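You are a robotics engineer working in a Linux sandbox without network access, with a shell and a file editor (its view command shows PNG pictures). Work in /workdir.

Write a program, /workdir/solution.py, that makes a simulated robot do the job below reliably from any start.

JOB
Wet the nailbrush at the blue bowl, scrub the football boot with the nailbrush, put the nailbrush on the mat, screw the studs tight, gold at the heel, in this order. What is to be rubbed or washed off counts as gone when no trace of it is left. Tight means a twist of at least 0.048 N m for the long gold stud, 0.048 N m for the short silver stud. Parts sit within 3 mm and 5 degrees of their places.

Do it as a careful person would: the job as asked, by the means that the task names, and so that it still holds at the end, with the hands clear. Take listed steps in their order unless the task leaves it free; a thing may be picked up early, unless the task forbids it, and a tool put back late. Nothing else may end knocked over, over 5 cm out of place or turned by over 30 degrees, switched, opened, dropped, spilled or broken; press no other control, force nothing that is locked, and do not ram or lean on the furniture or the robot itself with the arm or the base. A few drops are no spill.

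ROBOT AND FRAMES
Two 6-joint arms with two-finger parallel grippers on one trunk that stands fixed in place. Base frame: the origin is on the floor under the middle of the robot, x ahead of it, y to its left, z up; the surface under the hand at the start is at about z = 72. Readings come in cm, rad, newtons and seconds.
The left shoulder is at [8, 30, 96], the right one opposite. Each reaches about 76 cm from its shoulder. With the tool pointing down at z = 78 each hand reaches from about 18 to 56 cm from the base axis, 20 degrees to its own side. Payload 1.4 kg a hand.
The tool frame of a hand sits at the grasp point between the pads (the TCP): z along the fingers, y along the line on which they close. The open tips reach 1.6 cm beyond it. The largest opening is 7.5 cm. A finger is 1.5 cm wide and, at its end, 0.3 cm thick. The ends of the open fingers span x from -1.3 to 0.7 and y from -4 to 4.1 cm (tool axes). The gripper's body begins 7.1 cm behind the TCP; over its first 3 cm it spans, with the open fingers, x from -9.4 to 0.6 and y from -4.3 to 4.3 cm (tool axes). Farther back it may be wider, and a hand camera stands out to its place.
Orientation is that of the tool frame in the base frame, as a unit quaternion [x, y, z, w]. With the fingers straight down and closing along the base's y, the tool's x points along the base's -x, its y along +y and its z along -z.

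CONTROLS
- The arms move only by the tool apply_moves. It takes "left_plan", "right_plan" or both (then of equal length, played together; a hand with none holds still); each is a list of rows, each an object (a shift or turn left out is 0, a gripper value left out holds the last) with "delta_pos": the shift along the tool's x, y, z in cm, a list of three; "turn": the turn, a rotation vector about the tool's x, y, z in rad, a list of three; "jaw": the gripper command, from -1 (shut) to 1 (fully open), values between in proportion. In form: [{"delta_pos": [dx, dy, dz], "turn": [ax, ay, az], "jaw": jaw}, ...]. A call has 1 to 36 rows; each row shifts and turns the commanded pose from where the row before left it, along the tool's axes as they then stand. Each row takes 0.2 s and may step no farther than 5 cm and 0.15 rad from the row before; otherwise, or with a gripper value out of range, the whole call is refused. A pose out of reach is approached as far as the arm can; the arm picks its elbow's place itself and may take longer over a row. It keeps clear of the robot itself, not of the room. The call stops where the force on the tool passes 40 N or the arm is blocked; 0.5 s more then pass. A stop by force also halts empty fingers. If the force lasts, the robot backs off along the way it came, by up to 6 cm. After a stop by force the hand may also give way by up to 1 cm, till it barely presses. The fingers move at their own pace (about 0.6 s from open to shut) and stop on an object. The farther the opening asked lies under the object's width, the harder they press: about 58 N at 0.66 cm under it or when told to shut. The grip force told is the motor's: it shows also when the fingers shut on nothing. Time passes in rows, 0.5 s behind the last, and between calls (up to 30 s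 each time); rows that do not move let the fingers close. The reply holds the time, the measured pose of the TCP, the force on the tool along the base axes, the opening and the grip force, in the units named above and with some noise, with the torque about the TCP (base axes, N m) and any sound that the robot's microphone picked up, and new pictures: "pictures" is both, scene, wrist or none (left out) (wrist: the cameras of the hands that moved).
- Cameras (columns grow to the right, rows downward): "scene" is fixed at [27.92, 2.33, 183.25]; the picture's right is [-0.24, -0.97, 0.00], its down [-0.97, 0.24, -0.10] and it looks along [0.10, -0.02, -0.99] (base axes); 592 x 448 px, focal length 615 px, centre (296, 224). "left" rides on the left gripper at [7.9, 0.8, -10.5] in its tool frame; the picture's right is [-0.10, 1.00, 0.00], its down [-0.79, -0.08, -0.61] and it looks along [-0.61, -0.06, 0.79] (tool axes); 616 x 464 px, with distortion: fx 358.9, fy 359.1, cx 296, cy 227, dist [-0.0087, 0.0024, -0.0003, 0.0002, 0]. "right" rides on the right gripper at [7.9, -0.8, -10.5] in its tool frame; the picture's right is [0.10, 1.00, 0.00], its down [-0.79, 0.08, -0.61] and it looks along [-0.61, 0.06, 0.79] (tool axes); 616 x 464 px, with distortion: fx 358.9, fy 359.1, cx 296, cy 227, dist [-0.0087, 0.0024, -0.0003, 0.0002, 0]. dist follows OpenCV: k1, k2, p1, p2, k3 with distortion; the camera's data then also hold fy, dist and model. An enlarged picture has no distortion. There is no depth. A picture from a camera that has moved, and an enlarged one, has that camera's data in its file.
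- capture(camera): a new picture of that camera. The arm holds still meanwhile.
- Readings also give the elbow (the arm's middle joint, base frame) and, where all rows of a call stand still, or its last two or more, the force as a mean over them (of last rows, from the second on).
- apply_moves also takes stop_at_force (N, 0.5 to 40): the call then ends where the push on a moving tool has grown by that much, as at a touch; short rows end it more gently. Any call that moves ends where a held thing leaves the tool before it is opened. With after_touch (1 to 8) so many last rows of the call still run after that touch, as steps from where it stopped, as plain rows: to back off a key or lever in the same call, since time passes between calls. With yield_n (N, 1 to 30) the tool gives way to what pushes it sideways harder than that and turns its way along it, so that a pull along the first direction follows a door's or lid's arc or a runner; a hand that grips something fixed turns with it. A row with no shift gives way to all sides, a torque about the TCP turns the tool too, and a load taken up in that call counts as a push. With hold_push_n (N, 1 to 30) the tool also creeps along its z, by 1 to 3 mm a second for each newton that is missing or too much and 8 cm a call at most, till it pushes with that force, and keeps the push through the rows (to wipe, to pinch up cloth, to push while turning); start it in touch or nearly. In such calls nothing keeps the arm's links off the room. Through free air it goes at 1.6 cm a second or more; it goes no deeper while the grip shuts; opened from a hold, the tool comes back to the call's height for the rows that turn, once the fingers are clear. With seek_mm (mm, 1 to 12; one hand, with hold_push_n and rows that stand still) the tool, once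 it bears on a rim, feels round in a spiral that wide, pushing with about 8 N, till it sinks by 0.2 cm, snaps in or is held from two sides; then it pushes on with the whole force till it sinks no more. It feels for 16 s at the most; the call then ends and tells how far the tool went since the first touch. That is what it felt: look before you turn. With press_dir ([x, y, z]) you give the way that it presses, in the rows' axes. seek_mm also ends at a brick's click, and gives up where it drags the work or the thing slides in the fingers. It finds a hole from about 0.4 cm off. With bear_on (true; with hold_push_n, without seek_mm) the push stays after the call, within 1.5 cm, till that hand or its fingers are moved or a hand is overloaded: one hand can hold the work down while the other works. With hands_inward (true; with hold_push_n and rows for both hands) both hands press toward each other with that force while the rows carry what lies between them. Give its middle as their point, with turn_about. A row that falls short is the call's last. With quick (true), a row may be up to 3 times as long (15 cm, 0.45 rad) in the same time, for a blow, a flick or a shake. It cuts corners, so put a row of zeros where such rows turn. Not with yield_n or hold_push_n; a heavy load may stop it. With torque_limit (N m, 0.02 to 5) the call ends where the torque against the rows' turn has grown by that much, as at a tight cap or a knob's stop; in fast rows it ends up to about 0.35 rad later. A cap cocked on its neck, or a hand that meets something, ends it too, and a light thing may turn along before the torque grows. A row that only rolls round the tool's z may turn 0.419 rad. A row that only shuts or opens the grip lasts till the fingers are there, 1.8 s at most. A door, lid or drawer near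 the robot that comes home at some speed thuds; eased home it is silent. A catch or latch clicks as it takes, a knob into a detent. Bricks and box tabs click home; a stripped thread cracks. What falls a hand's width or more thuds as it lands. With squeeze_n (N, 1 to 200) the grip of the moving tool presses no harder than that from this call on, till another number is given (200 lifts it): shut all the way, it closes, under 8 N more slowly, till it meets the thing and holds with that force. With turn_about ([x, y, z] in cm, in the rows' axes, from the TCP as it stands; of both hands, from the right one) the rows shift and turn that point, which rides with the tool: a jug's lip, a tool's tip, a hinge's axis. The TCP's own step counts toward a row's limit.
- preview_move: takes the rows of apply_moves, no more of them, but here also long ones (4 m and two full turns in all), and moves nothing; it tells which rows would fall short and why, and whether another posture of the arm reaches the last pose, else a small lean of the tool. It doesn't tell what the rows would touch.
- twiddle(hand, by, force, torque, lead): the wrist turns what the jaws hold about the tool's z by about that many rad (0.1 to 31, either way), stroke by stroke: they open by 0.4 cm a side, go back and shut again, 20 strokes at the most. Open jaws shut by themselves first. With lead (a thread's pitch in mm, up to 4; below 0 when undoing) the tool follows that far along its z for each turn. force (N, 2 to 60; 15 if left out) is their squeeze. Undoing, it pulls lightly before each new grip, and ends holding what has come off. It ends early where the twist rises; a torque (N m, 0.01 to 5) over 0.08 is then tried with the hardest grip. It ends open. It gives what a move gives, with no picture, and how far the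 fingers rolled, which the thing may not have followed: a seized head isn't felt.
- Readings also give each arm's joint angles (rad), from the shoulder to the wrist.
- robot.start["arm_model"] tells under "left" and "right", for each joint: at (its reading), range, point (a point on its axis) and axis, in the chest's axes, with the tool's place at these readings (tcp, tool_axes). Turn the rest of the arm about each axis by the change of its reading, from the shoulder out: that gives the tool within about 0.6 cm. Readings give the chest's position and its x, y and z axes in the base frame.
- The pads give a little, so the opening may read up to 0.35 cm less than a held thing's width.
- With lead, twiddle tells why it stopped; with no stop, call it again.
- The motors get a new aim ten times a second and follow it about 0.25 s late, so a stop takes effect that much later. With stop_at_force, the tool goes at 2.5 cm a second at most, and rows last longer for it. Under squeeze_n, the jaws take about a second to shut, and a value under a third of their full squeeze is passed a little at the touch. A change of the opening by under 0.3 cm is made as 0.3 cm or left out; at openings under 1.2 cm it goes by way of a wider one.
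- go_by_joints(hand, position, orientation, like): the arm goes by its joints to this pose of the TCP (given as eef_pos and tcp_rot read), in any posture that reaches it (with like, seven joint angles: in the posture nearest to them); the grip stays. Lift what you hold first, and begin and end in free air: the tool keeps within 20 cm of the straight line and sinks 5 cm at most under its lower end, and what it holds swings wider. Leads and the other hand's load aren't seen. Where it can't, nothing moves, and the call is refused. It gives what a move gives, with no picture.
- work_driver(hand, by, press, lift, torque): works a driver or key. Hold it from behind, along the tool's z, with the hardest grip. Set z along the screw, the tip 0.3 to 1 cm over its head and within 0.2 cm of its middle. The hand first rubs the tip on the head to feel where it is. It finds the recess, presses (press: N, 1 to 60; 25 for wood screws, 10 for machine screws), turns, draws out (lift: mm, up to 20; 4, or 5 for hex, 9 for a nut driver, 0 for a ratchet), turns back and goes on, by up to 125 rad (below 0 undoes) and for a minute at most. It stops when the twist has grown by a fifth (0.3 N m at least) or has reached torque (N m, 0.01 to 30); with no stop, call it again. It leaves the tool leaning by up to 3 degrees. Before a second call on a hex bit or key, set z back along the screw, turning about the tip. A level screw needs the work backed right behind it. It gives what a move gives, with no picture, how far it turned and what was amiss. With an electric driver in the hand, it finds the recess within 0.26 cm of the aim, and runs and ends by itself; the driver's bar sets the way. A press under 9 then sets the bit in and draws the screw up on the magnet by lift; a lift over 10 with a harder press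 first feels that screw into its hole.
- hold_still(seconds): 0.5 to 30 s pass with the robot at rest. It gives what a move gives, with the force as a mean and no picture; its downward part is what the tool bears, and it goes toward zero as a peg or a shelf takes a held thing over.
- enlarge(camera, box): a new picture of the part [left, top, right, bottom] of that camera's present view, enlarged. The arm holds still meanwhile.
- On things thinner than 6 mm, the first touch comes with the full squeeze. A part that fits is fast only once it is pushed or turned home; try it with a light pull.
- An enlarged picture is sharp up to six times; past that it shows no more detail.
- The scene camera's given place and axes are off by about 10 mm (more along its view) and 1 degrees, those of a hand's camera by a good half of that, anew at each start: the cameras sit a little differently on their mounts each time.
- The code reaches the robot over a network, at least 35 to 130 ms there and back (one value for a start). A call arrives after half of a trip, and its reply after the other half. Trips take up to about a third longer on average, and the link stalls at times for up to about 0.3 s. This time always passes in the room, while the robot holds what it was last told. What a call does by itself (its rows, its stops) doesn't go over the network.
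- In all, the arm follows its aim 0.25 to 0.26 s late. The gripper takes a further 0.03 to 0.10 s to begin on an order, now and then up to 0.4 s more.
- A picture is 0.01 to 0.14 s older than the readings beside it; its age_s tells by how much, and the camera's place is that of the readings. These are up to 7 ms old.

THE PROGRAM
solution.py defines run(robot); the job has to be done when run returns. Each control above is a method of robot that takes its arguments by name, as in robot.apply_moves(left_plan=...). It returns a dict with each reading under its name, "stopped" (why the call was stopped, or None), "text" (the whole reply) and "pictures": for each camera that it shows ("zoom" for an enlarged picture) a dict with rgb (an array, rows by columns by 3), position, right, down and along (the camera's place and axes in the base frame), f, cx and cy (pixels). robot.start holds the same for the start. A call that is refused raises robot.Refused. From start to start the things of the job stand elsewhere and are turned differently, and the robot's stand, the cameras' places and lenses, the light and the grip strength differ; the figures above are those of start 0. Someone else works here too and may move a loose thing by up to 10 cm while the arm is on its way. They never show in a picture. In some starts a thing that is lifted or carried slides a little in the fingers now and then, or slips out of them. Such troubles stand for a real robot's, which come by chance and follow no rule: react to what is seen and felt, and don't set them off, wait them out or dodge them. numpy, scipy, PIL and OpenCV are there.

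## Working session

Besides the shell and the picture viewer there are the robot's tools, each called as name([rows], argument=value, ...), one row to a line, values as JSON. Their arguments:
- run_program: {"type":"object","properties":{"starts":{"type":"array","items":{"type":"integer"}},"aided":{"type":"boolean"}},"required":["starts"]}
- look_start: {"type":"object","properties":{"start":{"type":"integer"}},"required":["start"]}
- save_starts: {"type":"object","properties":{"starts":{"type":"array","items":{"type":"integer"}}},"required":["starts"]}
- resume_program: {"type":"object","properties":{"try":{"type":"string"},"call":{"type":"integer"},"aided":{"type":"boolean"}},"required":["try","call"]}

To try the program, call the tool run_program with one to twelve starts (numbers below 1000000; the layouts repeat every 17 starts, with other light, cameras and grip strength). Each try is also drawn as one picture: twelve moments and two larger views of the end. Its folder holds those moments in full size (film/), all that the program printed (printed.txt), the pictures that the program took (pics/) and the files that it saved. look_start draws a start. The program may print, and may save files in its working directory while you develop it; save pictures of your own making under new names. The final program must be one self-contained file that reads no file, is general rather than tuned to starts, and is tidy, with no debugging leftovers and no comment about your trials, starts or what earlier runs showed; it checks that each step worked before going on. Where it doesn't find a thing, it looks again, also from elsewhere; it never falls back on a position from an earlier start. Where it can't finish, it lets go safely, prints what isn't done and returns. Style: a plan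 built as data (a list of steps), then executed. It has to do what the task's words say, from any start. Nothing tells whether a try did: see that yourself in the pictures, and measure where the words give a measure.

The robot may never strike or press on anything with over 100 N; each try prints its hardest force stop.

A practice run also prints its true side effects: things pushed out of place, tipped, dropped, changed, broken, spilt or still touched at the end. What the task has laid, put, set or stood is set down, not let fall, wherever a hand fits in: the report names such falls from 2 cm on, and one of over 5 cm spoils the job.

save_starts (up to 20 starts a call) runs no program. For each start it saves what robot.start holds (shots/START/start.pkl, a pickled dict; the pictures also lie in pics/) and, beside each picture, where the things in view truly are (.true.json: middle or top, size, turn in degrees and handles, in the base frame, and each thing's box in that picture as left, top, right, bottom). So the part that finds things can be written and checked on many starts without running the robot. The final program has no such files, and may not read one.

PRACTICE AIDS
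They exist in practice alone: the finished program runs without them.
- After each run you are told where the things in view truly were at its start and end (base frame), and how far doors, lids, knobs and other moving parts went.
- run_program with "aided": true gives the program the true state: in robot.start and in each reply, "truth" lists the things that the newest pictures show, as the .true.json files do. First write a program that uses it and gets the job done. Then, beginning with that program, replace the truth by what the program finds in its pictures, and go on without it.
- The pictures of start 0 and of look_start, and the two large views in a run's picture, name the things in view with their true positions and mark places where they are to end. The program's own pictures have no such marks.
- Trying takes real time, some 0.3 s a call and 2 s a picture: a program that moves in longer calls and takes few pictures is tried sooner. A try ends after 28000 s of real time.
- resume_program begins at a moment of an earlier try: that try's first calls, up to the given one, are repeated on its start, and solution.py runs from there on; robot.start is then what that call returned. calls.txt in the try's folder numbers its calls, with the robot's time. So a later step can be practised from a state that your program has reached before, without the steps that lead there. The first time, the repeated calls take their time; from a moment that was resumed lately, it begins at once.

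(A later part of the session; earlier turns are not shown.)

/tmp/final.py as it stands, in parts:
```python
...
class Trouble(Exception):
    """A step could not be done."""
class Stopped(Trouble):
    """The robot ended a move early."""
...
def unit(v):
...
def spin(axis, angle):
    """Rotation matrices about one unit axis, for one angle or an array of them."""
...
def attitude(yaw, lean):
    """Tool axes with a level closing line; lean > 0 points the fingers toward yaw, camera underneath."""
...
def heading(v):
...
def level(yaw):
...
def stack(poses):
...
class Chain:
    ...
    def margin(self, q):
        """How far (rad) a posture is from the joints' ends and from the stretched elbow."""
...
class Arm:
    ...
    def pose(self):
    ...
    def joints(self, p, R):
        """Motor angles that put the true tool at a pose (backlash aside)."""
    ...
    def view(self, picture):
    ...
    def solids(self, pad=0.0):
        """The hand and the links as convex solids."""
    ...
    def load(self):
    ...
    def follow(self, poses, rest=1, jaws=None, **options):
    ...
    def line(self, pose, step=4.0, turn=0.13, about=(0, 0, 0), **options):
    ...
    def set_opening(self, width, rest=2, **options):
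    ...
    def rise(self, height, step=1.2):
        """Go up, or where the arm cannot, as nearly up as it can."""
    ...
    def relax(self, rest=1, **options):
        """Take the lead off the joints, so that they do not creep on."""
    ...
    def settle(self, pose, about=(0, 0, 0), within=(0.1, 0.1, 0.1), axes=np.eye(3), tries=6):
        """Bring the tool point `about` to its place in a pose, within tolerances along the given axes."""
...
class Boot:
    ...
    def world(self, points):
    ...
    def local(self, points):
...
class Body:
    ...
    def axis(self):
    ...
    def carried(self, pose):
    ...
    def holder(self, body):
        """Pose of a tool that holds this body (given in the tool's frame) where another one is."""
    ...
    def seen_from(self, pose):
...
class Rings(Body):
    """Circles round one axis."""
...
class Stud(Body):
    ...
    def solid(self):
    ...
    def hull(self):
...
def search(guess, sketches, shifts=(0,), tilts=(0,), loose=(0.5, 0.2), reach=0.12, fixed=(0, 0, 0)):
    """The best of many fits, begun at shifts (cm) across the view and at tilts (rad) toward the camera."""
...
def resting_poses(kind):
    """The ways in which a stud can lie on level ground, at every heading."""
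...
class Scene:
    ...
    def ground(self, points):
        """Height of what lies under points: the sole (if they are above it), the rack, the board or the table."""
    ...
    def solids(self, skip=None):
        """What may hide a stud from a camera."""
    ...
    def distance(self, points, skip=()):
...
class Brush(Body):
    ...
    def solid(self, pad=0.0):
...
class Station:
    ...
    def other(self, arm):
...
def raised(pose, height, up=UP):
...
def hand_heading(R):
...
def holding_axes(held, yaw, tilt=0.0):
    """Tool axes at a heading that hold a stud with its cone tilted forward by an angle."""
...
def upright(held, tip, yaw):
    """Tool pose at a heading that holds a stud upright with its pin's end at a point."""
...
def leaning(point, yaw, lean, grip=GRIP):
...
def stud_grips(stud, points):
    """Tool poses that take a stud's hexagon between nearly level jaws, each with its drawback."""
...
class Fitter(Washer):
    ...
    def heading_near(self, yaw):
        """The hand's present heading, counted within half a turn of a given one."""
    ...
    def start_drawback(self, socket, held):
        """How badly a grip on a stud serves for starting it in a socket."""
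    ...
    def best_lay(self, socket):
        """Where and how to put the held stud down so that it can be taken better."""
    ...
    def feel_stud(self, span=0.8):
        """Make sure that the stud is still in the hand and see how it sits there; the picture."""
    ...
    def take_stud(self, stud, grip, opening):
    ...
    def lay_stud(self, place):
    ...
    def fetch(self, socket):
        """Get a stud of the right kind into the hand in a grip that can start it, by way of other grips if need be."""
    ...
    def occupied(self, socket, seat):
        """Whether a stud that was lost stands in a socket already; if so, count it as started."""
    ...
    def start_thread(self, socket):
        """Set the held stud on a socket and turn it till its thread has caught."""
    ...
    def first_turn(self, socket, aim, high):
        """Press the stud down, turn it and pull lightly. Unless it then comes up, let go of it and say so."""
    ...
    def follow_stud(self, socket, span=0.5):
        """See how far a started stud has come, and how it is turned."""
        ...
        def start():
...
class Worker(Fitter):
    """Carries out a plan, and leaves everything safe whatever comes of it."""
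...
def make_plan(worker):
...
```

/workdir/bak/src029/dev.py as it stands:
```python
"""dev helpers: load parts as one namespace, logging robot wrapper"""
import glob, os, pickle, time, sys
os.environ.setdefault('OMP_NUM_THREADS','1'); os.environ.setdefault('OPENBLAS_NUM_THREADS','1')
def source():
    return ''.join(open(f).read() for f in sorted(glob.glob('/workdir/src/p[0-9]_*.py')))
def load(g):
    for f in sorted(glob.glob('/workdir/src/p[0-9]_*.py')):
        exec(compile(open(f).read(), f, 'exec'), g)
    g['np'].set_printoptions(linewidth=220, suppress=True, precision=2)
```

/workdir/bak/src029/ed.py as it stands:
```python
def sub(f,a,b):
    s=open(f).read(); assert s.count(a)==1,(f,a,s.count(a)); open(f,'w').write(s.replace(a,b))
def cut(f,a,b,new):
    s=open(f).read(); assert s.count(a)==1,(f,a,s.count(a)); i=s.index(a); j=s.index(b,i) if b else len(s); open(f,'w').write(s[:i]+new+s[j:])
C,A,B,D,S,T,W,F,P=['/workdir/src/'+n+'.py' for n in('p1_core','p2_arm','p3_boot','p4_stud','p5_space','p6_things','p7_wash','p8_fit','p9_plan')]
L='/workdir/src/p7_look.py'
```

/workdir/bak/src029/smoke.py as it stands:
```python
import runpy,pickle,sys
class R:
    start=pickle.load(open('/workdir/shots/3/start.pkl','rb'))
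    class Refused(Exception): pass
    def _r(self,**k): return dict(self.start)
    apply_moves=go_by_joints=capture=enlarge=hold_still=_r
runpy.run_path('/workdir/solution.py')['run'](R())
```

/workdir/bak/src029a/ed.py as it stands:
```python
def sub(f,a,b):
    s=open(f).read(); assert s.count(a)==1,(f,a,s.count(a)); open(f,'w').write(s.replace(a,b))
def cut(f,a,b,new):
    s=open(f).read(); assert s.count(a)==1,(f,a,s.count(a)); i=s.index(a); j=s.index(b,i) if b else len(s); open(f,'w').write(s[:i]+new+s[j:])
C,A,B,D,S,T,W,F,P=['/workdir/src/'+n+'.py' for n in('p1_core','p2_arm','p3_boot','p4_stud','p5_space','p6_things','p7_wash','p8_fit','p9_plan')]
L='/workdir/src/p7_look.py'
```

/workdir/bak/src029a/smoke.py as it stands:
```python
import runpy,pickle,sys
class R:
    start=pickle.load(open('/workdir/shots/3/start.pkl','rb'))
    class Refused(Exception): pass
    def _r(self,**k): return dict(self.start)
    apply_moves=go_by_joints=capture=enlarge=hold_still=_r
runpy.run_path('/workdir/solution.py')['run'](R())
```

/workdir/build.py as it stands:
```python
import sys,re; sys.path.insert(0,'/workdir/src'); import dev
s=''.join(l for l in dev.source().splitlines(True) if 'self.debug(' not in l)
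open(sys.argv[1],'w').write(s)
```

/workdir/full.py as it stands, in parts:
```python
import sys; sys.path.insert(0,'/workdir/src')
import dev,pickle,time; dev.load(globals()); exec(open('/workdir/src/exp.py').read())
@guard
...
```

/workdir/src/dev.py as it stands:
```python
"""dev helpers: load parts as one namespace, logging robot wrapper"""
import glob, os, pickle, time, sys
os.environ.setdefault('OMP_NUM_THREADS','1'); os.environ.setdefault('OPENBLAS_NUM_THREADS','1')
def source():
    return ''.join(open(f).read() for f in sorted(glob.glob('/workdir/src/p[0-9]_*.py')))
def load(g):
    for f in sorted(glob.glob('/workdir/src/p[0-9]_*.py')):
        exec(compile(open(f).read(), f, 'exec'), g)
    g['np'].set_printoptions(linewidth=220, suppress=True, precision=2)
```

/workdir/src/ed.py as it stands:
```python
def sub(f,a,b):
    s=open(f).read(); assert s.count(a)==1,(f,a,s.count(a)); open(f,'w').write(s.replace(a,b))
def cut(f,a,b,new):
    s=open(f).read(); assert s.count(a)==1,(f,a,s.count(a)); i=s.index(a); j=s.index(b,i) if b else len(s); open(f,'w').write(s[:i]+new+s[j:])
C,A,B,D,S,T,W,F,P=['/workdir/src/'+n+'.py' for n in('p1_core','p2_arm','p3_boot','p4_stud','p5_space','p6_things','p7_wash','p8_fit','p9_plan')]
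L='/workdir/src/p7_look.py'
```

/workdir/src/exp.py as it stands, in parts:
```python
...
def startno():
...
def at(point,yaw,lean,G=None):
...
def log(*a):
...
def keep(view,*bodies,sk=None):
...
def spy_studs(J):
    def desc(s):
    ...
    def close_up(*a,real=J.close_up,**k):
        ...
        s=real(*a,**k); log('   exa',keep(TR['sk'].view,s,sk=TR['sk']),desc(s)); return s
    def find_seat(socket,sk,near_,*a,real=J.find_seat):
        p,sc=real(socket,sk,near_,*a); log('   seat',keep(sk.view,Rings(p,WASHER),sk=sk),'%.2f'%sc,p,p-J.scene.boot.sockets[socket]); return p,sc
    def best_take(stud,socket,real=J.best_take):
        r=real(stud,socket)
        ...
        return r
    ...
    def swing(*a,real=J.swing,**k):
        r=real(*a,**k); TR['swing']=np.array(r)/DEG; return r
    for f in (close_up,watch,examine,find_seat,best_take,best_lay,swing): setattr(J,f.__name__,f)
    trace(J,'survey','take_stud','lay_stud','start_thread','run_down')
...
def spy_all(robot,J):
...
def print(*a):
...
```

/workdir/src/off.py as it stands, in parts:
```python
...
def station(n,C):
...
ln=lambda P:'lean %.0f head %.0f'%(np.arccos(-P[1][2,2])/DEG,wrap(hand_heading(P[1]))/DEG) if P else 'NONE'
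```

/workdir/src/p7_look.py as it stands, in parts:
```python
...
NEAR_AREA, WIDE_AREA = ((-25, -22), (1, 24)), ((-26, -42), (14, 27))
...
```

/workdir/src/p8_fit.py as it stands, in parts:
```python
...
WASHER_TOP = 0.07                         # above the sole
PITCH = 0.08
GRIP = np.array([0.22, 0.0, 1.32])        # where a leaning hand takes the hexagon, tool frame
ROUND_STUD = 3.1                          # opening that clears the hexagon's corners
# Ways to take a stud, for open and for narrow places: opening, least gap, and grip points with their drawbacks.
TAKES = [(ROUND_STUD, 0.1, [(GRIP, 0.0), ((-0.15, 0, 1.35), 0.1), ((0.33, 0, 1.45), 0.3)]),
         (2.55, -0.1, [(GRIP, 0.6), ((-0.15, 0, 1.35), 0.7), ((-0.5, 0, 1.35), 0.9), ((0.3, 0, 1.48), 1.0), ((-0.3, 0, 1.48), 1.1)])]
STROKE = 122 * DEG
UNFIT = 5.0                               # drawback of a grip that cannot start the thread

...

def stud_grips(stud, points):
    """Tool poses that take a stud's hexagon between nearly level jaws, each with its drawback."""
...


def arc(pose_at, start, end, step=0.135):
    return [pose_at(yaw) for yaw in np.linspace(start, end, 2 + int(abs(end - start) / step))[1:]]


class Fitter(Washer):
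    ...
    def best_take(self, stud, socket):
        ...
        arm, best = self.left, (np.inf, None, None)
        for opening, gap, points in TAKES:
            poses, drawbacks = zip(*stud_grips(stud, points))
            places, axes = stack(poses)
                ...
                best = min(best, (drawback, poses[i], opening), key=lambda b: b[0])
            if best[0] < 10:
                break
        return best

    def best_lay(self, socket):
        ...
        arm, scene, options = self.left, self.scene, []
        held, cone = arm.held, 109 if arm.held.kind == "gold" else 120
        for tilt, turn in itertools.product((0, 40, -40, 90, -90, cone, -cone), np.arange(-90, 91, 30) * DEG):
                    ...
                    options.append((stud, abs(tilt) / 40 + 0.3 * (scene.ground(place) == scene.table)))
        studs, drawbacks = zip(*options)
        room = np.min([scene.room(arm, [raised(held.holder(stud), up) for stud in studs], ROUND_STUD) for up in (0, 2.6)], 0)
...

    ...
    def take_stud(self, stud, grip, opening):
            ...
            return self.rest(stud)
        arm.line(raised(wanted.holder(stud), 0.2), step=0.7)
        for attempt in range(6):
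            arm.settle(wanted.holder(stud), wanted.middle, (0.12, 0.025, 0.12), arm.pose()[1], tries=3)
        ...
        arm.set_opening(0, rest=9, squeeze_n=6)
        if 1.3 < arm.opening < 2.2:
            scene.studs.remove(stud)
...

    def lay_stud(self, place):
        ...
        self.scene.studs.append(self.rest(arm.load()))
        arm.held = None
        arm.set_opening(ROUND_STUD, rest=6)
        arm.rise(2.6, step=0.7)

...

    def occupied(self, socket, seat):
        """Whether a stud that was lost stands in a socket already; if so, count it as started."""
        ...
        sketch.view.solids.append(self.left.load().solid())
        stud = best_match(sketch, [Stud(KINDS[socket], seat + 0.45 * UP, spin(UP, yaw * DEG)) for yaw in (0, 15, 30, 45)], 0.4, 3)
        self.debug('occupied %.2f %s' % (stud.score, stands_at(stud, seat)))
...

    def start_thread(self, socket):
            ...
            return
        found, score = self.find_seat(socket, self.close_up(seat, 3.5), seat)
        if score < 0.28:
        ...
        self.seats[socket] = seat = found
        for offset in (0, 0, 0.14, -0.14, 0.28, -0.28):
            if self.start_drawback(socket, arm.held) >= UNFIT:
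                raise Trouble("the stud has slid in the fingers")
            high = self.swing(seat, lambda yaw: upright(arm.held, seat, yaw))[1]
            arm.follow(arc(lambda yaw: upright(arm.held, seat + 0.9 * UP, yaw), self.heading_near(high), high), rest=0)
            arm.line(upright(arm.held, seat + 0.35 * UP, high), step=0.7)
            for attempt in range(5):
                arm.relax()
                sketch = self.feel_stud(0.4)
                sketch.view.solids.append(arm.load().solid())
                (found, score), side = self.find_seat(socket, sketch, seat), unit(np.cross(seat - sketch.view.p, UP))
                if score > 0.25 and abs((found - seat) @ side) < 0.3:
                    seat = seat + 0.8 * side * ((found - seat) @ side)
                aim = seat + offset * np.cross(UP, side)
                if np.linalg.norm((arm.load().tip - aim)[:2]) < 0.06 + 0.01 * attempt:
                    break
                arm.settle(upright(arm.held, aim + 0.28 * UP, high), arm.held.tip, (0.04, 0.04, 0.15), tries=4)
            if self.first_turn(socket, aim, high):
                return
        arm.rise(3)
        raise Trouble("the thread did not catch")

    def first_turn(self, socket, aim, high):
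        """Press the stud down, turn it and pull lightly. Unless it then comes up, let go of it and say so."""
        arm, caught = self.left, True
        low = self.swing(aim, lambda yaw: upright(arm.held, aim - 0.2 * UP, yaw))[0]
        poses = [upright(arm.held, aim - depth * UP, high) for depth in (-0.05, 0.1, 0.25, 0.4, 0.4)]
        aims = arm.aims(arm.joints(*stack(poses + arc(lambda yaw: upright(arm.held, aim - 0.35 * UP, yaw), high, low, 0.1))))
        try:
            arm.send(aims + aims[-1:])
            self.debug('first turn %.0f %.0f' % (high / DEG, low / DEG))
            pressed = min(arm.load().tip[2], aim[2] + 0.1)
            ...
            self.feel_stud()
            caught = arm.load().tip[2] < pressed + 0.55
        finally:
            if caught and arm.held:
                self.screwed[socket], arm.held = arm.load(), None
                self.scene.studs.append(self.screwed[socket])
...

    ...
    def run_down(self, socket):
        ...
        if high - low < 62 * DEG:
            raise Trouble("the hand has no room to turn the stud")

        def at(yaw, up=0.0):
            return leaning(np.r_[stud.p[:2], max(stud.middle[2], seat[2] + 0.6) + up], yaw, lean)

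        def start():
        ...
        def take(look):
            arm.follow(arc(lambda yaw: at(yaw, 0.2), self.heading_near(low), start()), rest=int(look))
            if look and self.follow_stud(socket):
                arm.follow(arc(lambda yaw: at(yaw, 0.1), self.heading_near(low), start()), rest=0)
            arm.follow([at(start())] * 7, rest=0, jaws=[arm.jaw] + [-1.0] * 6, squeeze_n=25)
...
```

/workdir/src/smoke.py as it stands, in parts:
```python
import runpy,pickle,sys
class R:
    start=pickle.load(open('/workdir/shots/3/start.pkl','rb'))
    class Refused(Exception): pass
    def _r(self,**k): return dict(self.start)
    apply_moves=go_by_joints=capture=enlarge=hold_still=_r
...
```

View /workdir/v/a.png

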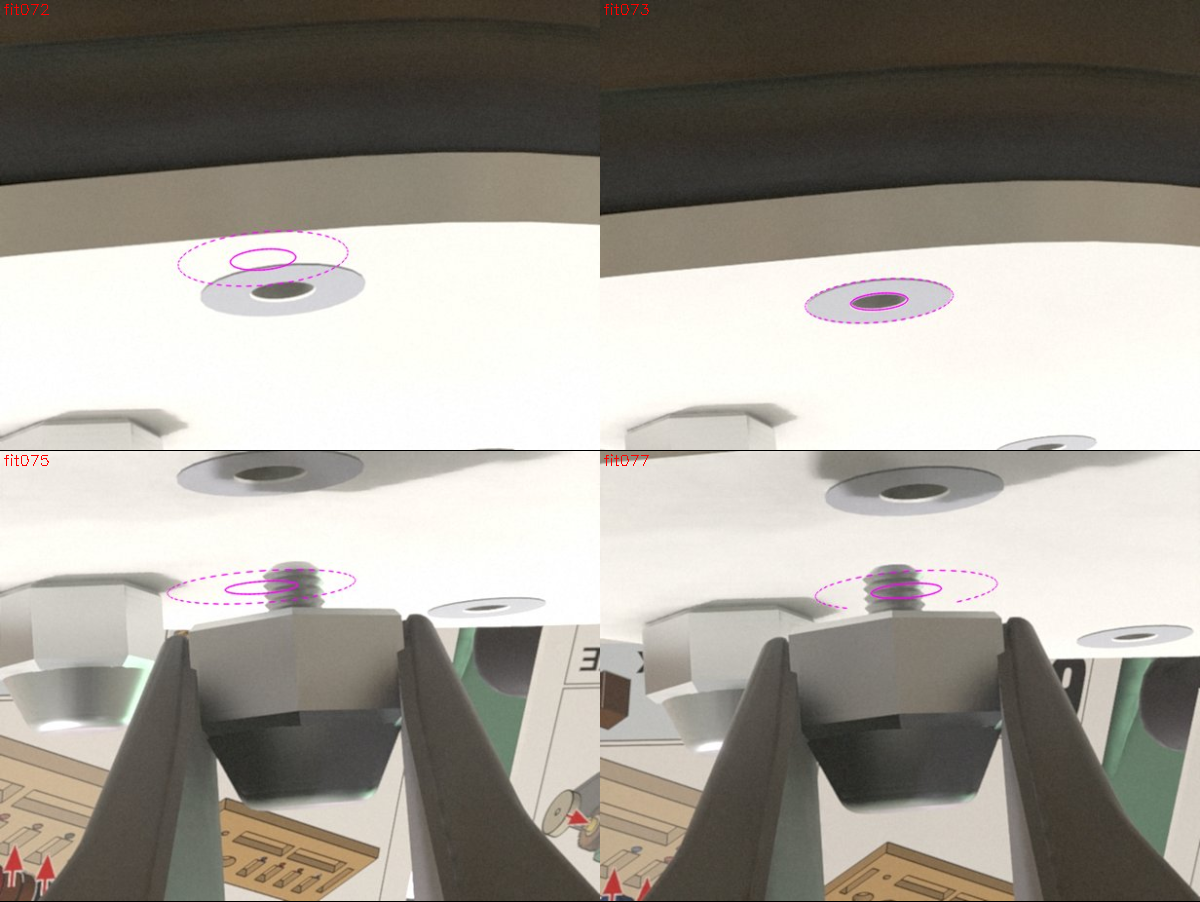

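```bash
cd /workdir; cat > /tmp/e1.py <<'EOF'
exec(open('/workdir/src/ed.py').read())
# 1: line up above the stud before going down
sub(F,"""        arm.line(raised(wanted.holder(stud), 0.2), step=0.7)
        for attempt in range(6):""","""        arm.line(raised(wanted.holder(stud), 1.9), step=0.7)
        arm.settle(raised(wanted.holder(stud), 1.9), wanted.middle, (0.3, 0.12, 0.4), arm.pose()[1], tries=2)
        arm.line(raised(wanted.holder(stud), 0.2), step=0.7)
        for attempt in range(6):""")
# 2: rough grips
cut(F,"# Ways to take a stud","STROKE =","")
cut(F,"def stud_grips(stud, points):","def arc(","""def square_grips(stud, points):
    \"\"\"Tool poses that take a stud's hexagon between nearly level jaws, each with its drawback.\"\"\"
    for k, across in enumerate(level(np.arange(12) * 30 * DEG) @ stud.R.T):
        if abs(across[2]) < 0.35:
            forward = unit(np.cross(across, UP))
            axes = np.array([forward, across, np.cross(forward, across)]).T
            for R, (point, drawback) in itertools.product(axes @ LEANS, points):
                yield (stud.middle - R @ point, R), drawback + 0.5 * (k % 2 == 0)


def skew_grips(stud, points):
    \"\"\"Tool poses that take a stud between level jaws at any heading, only to move it.\"\"\"
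    for axes in spin(UP, np.arange(0, 360, 15) * DEG):
        width = (stud.hull() - stud.middle) @ axes[:, 1]
        middle = stud.middle + (width.min() + width.max()) / 2 * axes[:, 1]
        for R, (point, drawback) in itertools.product(axes @ LEANS, points):
            yield (middle - R @ point, R), drawback + 4 * abs(stud.axis @ axes[:, 1])


# Ways to take a stud, the best first: the grips, their opening, the least gap, and grip points with their drawbacks.
TAKES = [(square_grips, ROUND_STUD, 0.1, [(GRIP, 0.0), ((-0.15, 0, 1.35), 0.1), ((0.33, 0, 1.45), 0.3)]),
         (square_grips, 2.55, -0.1, [(GRIP, 0.6), ((-0.15, 0, 1.35), 0.7), ((-0.5, 0, 1.35), 0.9),
                                     ((0.3, 0, 1.48), 1.0), ((-0.3, 0, 1.48), 1.1)]),
         (skew_grips, 3.6, 0.0, [((0, 0, 1.2), 6.0), ((0, 0, 1.42), 6.3)])]


""")
sub(F,"STROKE = 122 * DEG\n","LEANS = [attitude(0, lean) for lean in np.arange(-35, 51, 5) * DEG]\nSTROKE = 122 * DEG\n")
sub(F,"""        for opening, gap, points in TAKES:
            poses, drawbacks = zip(*stud_grips(stud, points))""","""        for grips, opening, gap, points in TAKES:
            poses, drawbacks = zip(*grips(stud, points))""")
sub(F,"            if best[0] < 10:\n","            if best[0] < 10 or (best[1] and opening < ROUND_STUD):\n")
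sub(F,"if 1.3 < arm.opening < 2.2:","if 1.3 < arm.opening < opening - 0.3:")
cut(F,"        held, cone = arm.held, 109","        studs, drawbacks = zip(*options)","""        held, cone, now = arm.held, 109 if arm.held.kind == "gold" else 120, arm.pose()[1]
        ways = [(holding_axes(held, 0, tilt * DEG), abs(tilt) / 40) for tilt in (0, 40, -40, 90, -90, cone, -cone)]
        ways += [(spin(UP, -hand_heading(now)) @ now, 0.5)] if abs(held.axis[1]) > 0.2 else []
        for (R, drawback), turn in itertools.product(ways, np.arange(-90, 91, 30) * DEG):
            for place in scene.boot.world(list(itertools.product((-21.5, -16, -8.5), range(-18, 19, 6), [BOARD]))):
                stud = held.carried((np.zeros(3), spin(UP, heading(place - arm.base) + turn) @ R))
                stud.p = stud.p + (place - stud.middle) * [1, 1, 0] + (scene.ground(place) - stud.hull()[:, 2].min()) * UP
                if all(np.linalg.norm(other.p - stud.p) > 4.5 for other in scene.studs):
                    options.append((stud, drawback + 0.3 * (scene.ground(place) == scene.table)))
""")
sub(F,"""        arm.held = None
        arm.set_opening(ROUND_STUD, rest=6)""","""        arm.held = None
        arm.set_opening(max(ROUND_STUD, arm.opening + 1.2), rest=6)""")
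# 3: strokes
sub(F,"""            raise Trouble("the hand has no room to turn the stud")
""","""            raise Trouble("the hand has no room to turn the stud")
        ends = arm.joints(*stack([leaning(seat + 0.6 * UP, yaw, lean) for yaw in (low, high)]))
        if high - low < 120 * DEG or arm.chain.margin(ends).min() < 0.06:
            low, high = (low + high) / 2 - 30 * DEG, min(high, (low + high) / 2 + 45 * DEG)
""")
sub(F,"""            if look and self.follow_stud(socket):
""","""            if np.linalg.norm(arm.pose()[0] - at(start(), 0.2)[0]) > 0.8:
                arm.astray = True
                raise Stopped("the hand has drifted off the stud")
            if look and self.follow_stud(socket):
""")
# 4: seat
cut(F,"    def find_seat(","    def occupied(","""    def occupied(""".replace("    def occupied(",""))
sub(F,"def arc(pose_at,","""def find_seat(sketch, near, span=0.3):
    \"\"\"The washer of a socket in a picture, up to `span` cm from a place.\"\"\"
    return search(Rings(near, WASHER), [sketch], np.arange(-span, span + 0.01, 0.1), loose=(0.6, 0.003), reach=0.07)


def arc(pose_at,""")
cut(F,"        found, score = self.find_seat(socket, self.close_up(seat, 3.5), seat)","        for offset in (0, 0, 0.14","""        washer = find_seat(self.close_up(seat, 3.5), seat)
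        washer = washer if washer.score > 0.28 else find_seat(self.close_up(seat, 6), seat, 1.2)
        if washer.score < 0.22:
            self.seats.pop(socket, None)
            raise Trouble("the socket was not made out")
        self.seats[socket] = washer.p
""")
cut(F,"        for offset in (0, 0, 0.14","    def first_turn(","""        for offset in (0, 0, 0.14, -0.14, 0.28, -0.28):
            if self.start_drawback(socket, arm.held) >= UNFIT:
                raise Trouble("the stud has slid in the fingers")
            if self.first_turn(socket, *self.aim_stud(socket, offset)):
                return
        arm.rise(3)
        raise Trouble("the thread did not catch")

    def aim_stud(self, socket, offset):
        \"\"\"Bring the held stud's pin right over its socket, or `offset` cm beyond; that place and the hand's heading.\"\"\"
        arm, seat = self.left, self.seats[socket]
        high = self.swing(seat, lambda yaw: upright(arm.held, seat, yaw))[1]
        arm.follow(arc(lambda yaw: upright(arm.held, seat + 0.9 * UP, yaw), self.heading_near(high), high), rest=0)
        arm.line(upright(arm.held, seat + 0.35 * UP, high), step=0.7)
        for attempt in range(5):
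            arm.relax()
            sketch = self.feel_stud(0.4)
            sketch.view.solids.append(arm.load().solid())
            washer, side = find_seat(sketch, seat), unit(np.cross(seat - sketch.view.p, UP))
            washer = washer if washer.score > 0.2 else find_seat(sketch, seat, 1.0)
            aside, higher = (washer.p - seat) @ side, (washer.p - seat)[2]
            if washer.score > 0.25 and abs(aside) < 0.3:
                self.seats[socket] = seat = seat + 0.8 * (aside * side + (abs(higher) > 0.3) * higher * UP)
            aim = seat + offset * np.cross(UP, side)
            miss = arm.load().tip - aim
            if np.linalg.norm(miss[:2]) < 0.06 + 0.01 * attempt and miss[2] < 0.7:
                break
            arm.settle(upright(arm.held, aim + 0.28 * UP, high), arm.held.tip, (0.04, 0.04, 0.15), tries=4)
        return aim, high

""")
sub(F,"""            caught = arm.load().tip[2] < pressed + 0.55
""","""            caught = arm.load().tip[2] < pressed + 0.55
            if caught:
                self.seats[socket][2] = arm.load().p[2] - STARTED
""")
sub(F,"seat + 0.45 * UP, spin","seat + STARTED * UP, spin")
sub(F,"PITCH = 0.08\n","STARTED = 0.45                            # from the washer up to a stud whose thread has just caught\nPITCH = 0.08\n")
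E='/workdir/src/exp.py'
cut(E,"    def find_seat(socket,sk,near_","    def best_take(","""    def seat_spy(sk,near_,*a,real=globals()['find_seat']):
        w=real(sk,near_,*a); S=J.scene.boot.sockets; log('   seat',keep(sk.view,w,sk=sk),'%.2f'%w.score,w.p,w.p-S[np.linalg.norm(S-w.p,axis=1).argmin()]); return w
    globals()['find_seat']=seat_spy
""")
sub(E,"(close_up,watch,examine,find_seat,best_take","(close_up,watch,examine,best_take")
EOF
python3 /tmp/e1.py && python3 build.py /tmp/b.py && python3 lint.py /tmp/b.py | tail -30
```

```text
undefined set()
unused globals {'ROUNDING'}
unused methods set()
stored never read {'reply', 'force'}
unknown attrs set()
unused in stows {'arm'}
long lines 19 154
```

```bash
cd /workdir; grep -n "ROUNDING" src/p*.py; cat > /tmp/e2.py <<'EOF'
exec(open('/workdir/src/ed.py').read())
sub(F,"if best[0] < 10 or (best[1] and opening < ROUND_STUD):","if best[0] < 10:")
EOF
python3 /tmp/e2.py; cat > /tmp/t1.py <<'EOF'
exec(open('/workdir/src/off.py').read())
rng=np.random.default_rng(1)
tot=collections.Counter()
t0=time.time()
for n in (0,2,3,10,15,16):
    J,get=station(n,Worker); sc=J.scene; sc.searched=True; sc.brush=None; arm=J.left
    for k in range(14):
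        kind=rng.choice(['gold','silver']); poses=[s for s in resting_poses(kind) if s.tilt>1]
        s=poses[rng.integers(len(poses))]; area=NEAR_AREA if k%2 else WIDE_AREA
        p=sc.boot.world([*rng.uniform(*area),BOARD]); 
        if sc.distance(p[None]+1.5*UP)[0]<0.4: continue
        s.p=s.p+np.r_[p[:2],sc.ground(p)]; sc.studs=[s]; sock=0 if kind=='gold' else 4
        d,g,o=J.best_take(s,sock); tag='near' if k%2 else 'wide'
        tot[tag,o]+=1
        if o==3.6:
            arm.q=arm.joints(*raised(g,3)); arm.held=s.seen_from(g); sc.studs=[]
            try:
                t=time.time(); l=J.best_lay(sock); sc.studs=[l]; arm.held=None; d2,g2,o2=J.best_take(l,sock)
                print(n,sc.boot.local(s.middle),'t%.0f'%(s.tilt/DEG),'%.1f'%d,ln(g),'ay %.2f'%(s.axis@g[1][:,1]),'-> lay',sc.boot.local(l.middle),'t%.0f'%(l.tilt/DEG),'%.1f'%d2,o2,'%.1fs'%(time.time()-t))
            except Trouble as e: print(n,'no lay',e)
            arm.held=None
        elif o is None: print(n,'NONE',s.middle,sc.boot.local(s.middle),'t%.0f'%(s.tilt/DEG))
print(tot,time.time()-t0)
EOF
timeout 560 python3 /tmp/t1.py
```

```text
src/p6_things.py:6:BACK, ROUNDING = 1.8, 0.35                # of the brush's red back
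src/p6_things.py:34:BACK_HULL = np.array([corner * (np.r_[BRUSH[:2], BACK] / 2 - ROUNDING + ROUNDING * unit(out)) + Brush.CENTRE
0 [  5.54 -21.08 -12.65] t90 15.4 lean 45 head -15 ay -0.50 -> lay [-16.    18.   -12.65] t90 6.7 3.1 1.0s
2 NONE [66.79 29.15 73.75] [  6.79   5.15 -12.65] t90
2 NONE [69.42 27.56 73.08] [  9.42   3.56 -13.32] t127
3 [ -0.67 -15.75 -12.65] t90 18.7 lean 35 head -150 ay -0.50 -> lay [-21.5   18.   -13.55] t90 7.0 3.1 1.1s
3 NONE [49.29 27.91 73.98] [ -0.71  13.91 -12.42] t127
3 NONE [39.14  1.03 73.75] [-10.86 -12.97 -12.65] t90
3 NONE [31.7  27.1  72.85] [-18.3   13.1  -13.55] t90
3 NONE [57.59 22.13 73.9 ] [  7.59   8.13 -12.5 ] t109
10 NONE [64.99 21.59 74.03] [  4.99  12.59 -12.37] t116
10 NONE [ 65.4  -12.64  73.92] [  5.4  -21.64 -12.48] t120
15 [ -5.85 -40.85 -13.4 ] t109 14.5 lean 40 head -15 ay 0.24 -> lay [-16.  -18.  -12.5] t109 6.8 3.1 0.9s
15 NONE [ 49.43 -21.17  72.85] [  4.43 -40.17 -13.55] t90
15 NONE [40.35  8.56 73.75] [ -4.65 -10.44 -12.65] t90
16 [ 12.51  -4.74 -13.55] t90 17.6 lean 40 head -60 ay 0.97 -> lay [-16.    18.   -12.65] t90 6.7 3.1 1.1s
16 NONE [55.86 23.34 74.03] [  5.86   4.34 -12.37] t116
Counter({('near', 3.1): 25, ('wide', 3.1): 22, ('near', 2.55): 9, ('wide', None): 8, ('wide', 3.6): 4, ('near', None): 3, ('wide', 2.55): 2}) 8.122419118881226
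```

```bash
cd /workdir; cat > /tmp/t2.py <<'EOF'
exec(open('/workdir/src/off.py').read())
for n,loc in ((0,(-7.2,-17.9)),(0,(-8.5,0)),(2,(-8.5,10)),(15,(-16,0)),(15,(-21,5)),(10,(-8.5,-15))):
    J,get=station(n,Worker); sc=J.scene; sc.searched=True; sc.brush=None; arm=J.left
    out=''
    for s in resting_poses('silver'):
        if abs(s.tilt/DEG-120)>1: continue
        p=sc.boot.world([*loc,BOARD]); s.p=s.p+np.r_[p[:2],sc.ground(p)]; sc.studs=[s]
        d,g,o=J.best_take(s,4); out+={3.1:'A',2.55:'b',3.6:'r',None:'.'}[o]
    print(n,loc,out)
EOF
timeout 560 python3 /tmp/t2.py; cd /tmp/start3 && timeout 100 python3 /workdir/src/smoke.py; tail -4 log.txt
```

```text
0 (-7.2, -17.9) AAArrrrAAAAAAAArrrrAAAAA
0 (-8.5, 0) AAbAbrrrrbAAAAAAbrrrrbAA
2 (-8.5, 10) AAAAbrAAAAAAAAAAbrAAAAAA
15 (-16, 0) AAAAAAAAAAAAAAAAAAAAAAAA
15 (-21, 5) rrrbAAAAAArrrrrbAAAAAArr
10 (-8.5, -15) AArrrrrAAAAAAArrrrrAAAAA
Not done: find the boot, the bowl, the brush and the mat; calibrate the left hand; calibrate the rig
PRINT clear the hands: the left arm did not get there
FAILED clear the hands t 0.0 cpu 1
FROZEN state02.pkl at call 46
PRINT Not done: find the boot, the bowl, the brush and the mat; calibrate the left hand; calibrate the right hand; wet the brush at the bowl; scrub the boot; put the brush on the mat; calibrate the left hand for the studs; screw a silver stud tight in the far toe socket; screw a silver stud tight in the near toe socket; screw a silver stud tight in the far middle socket; screw a silver stud tight in the near middle socket; screw a gold stud tight in the far heel socket; screw a gold stud tight in the near heel socket; free the hands; leave the brush on the mat
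```

```bash
cd /workdir; cat > solution.py <<'EOF'
import sys; sys.path.insert(0,'/workdir/src')
import dev,pickle,time; dev.load(globals()); exec(open('/workdir/src/exp.py').read())
@guard
def run(robot):
    J=Worker(robot); spy_all(robot,J); n=startno(); arm=J.left; sc=J.scene; g=globals()
    P=make_plan(J); J.attempt(P[0]); J.attempt(P[6])
    rng=np.random.default_rng(n)
    def rough(socket,skew):
        J.fetch(socket); held=arm.held; cone=109 if held.kind=='gold' else 120
        opts=[]
        for tilt,turn in itertools.product((cone,90,-cone,-90),np.arange(-60,61,30)*DEG):
            for place in sc.boot.world(list(itertools.product((-21.5,-16,-8.5),range(-18,19,6),[BOARD]))):
                s=held.carried((np.zeros(3),holding_axes(held,heading(place-arm.base)+turn,tilt*DEG)))
                s.p=s.p+(place-s.middle)*[1,1,0]+(sc.ground(place)-s.hull()[:,2].min())*UP
                if all(np.linalg.norm(o.p-s.p)>4.5 for o in sc.studs): opts.append(s)
        room=np.min([sc.room(arm,[raised(held.holder(s),up) for s in opts],3.1) for up in (0,2.6)],0)
        ok=[s for s,r in zip(opts,room) if r>.05]; log('LYING options',len(ok))
        if not ok: return
        J.lay_stud(ok[rng.integers(len(ok))]); s=sc.studs[-1]
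        real=g['TAKES']
        def only(stud,points):
            for pose,d in skew_grips(stud,points):
                yield pose,d+30*abs(abs(stud.axis@pose[1][:,1])-skew)
        g['TAKES']=[(only,*real[2][1:])]
        try:
            for _ in range(3):
                if not arm.held:
                    d,grip,o=J.best_take(s,socket); log('ROUGH',skew,'%.2f'%abs(s.axis@grip[1][:,1])); J.take_stud(s,grip,o)
        finally: g['TAKES']=real
    for socket,skew in ((4,rng.choice([.4,.6,.8,.97])),(0,rng.choice([.4,.6,.8,.97]))):
        J.attempt(Step('rough',rough,(socket,skew),1))
        def start(socket):
            J.fetch(socket); J.start_thread(socket)
        J.attempt(Step('start',start,(socket,),4))
    J.attempt(Step('down',J.run_down,(4,),2))
    J.attempt(Step('out',J.withdraw))
EOF
cd /tmp/start3 && timeout 100 python3 /workdir/src/smoke.py; tail -4 log.txt | cut -c1-200
```

```text
TROUBLE Trouble('the left arm did not get there') ['withdraw:47', 'park:29', 'travel:141']
PRINT out: the left arm did not get there
FAILED out t 0.0 cpu 2
FROZEN state08.pkl at call 142
```

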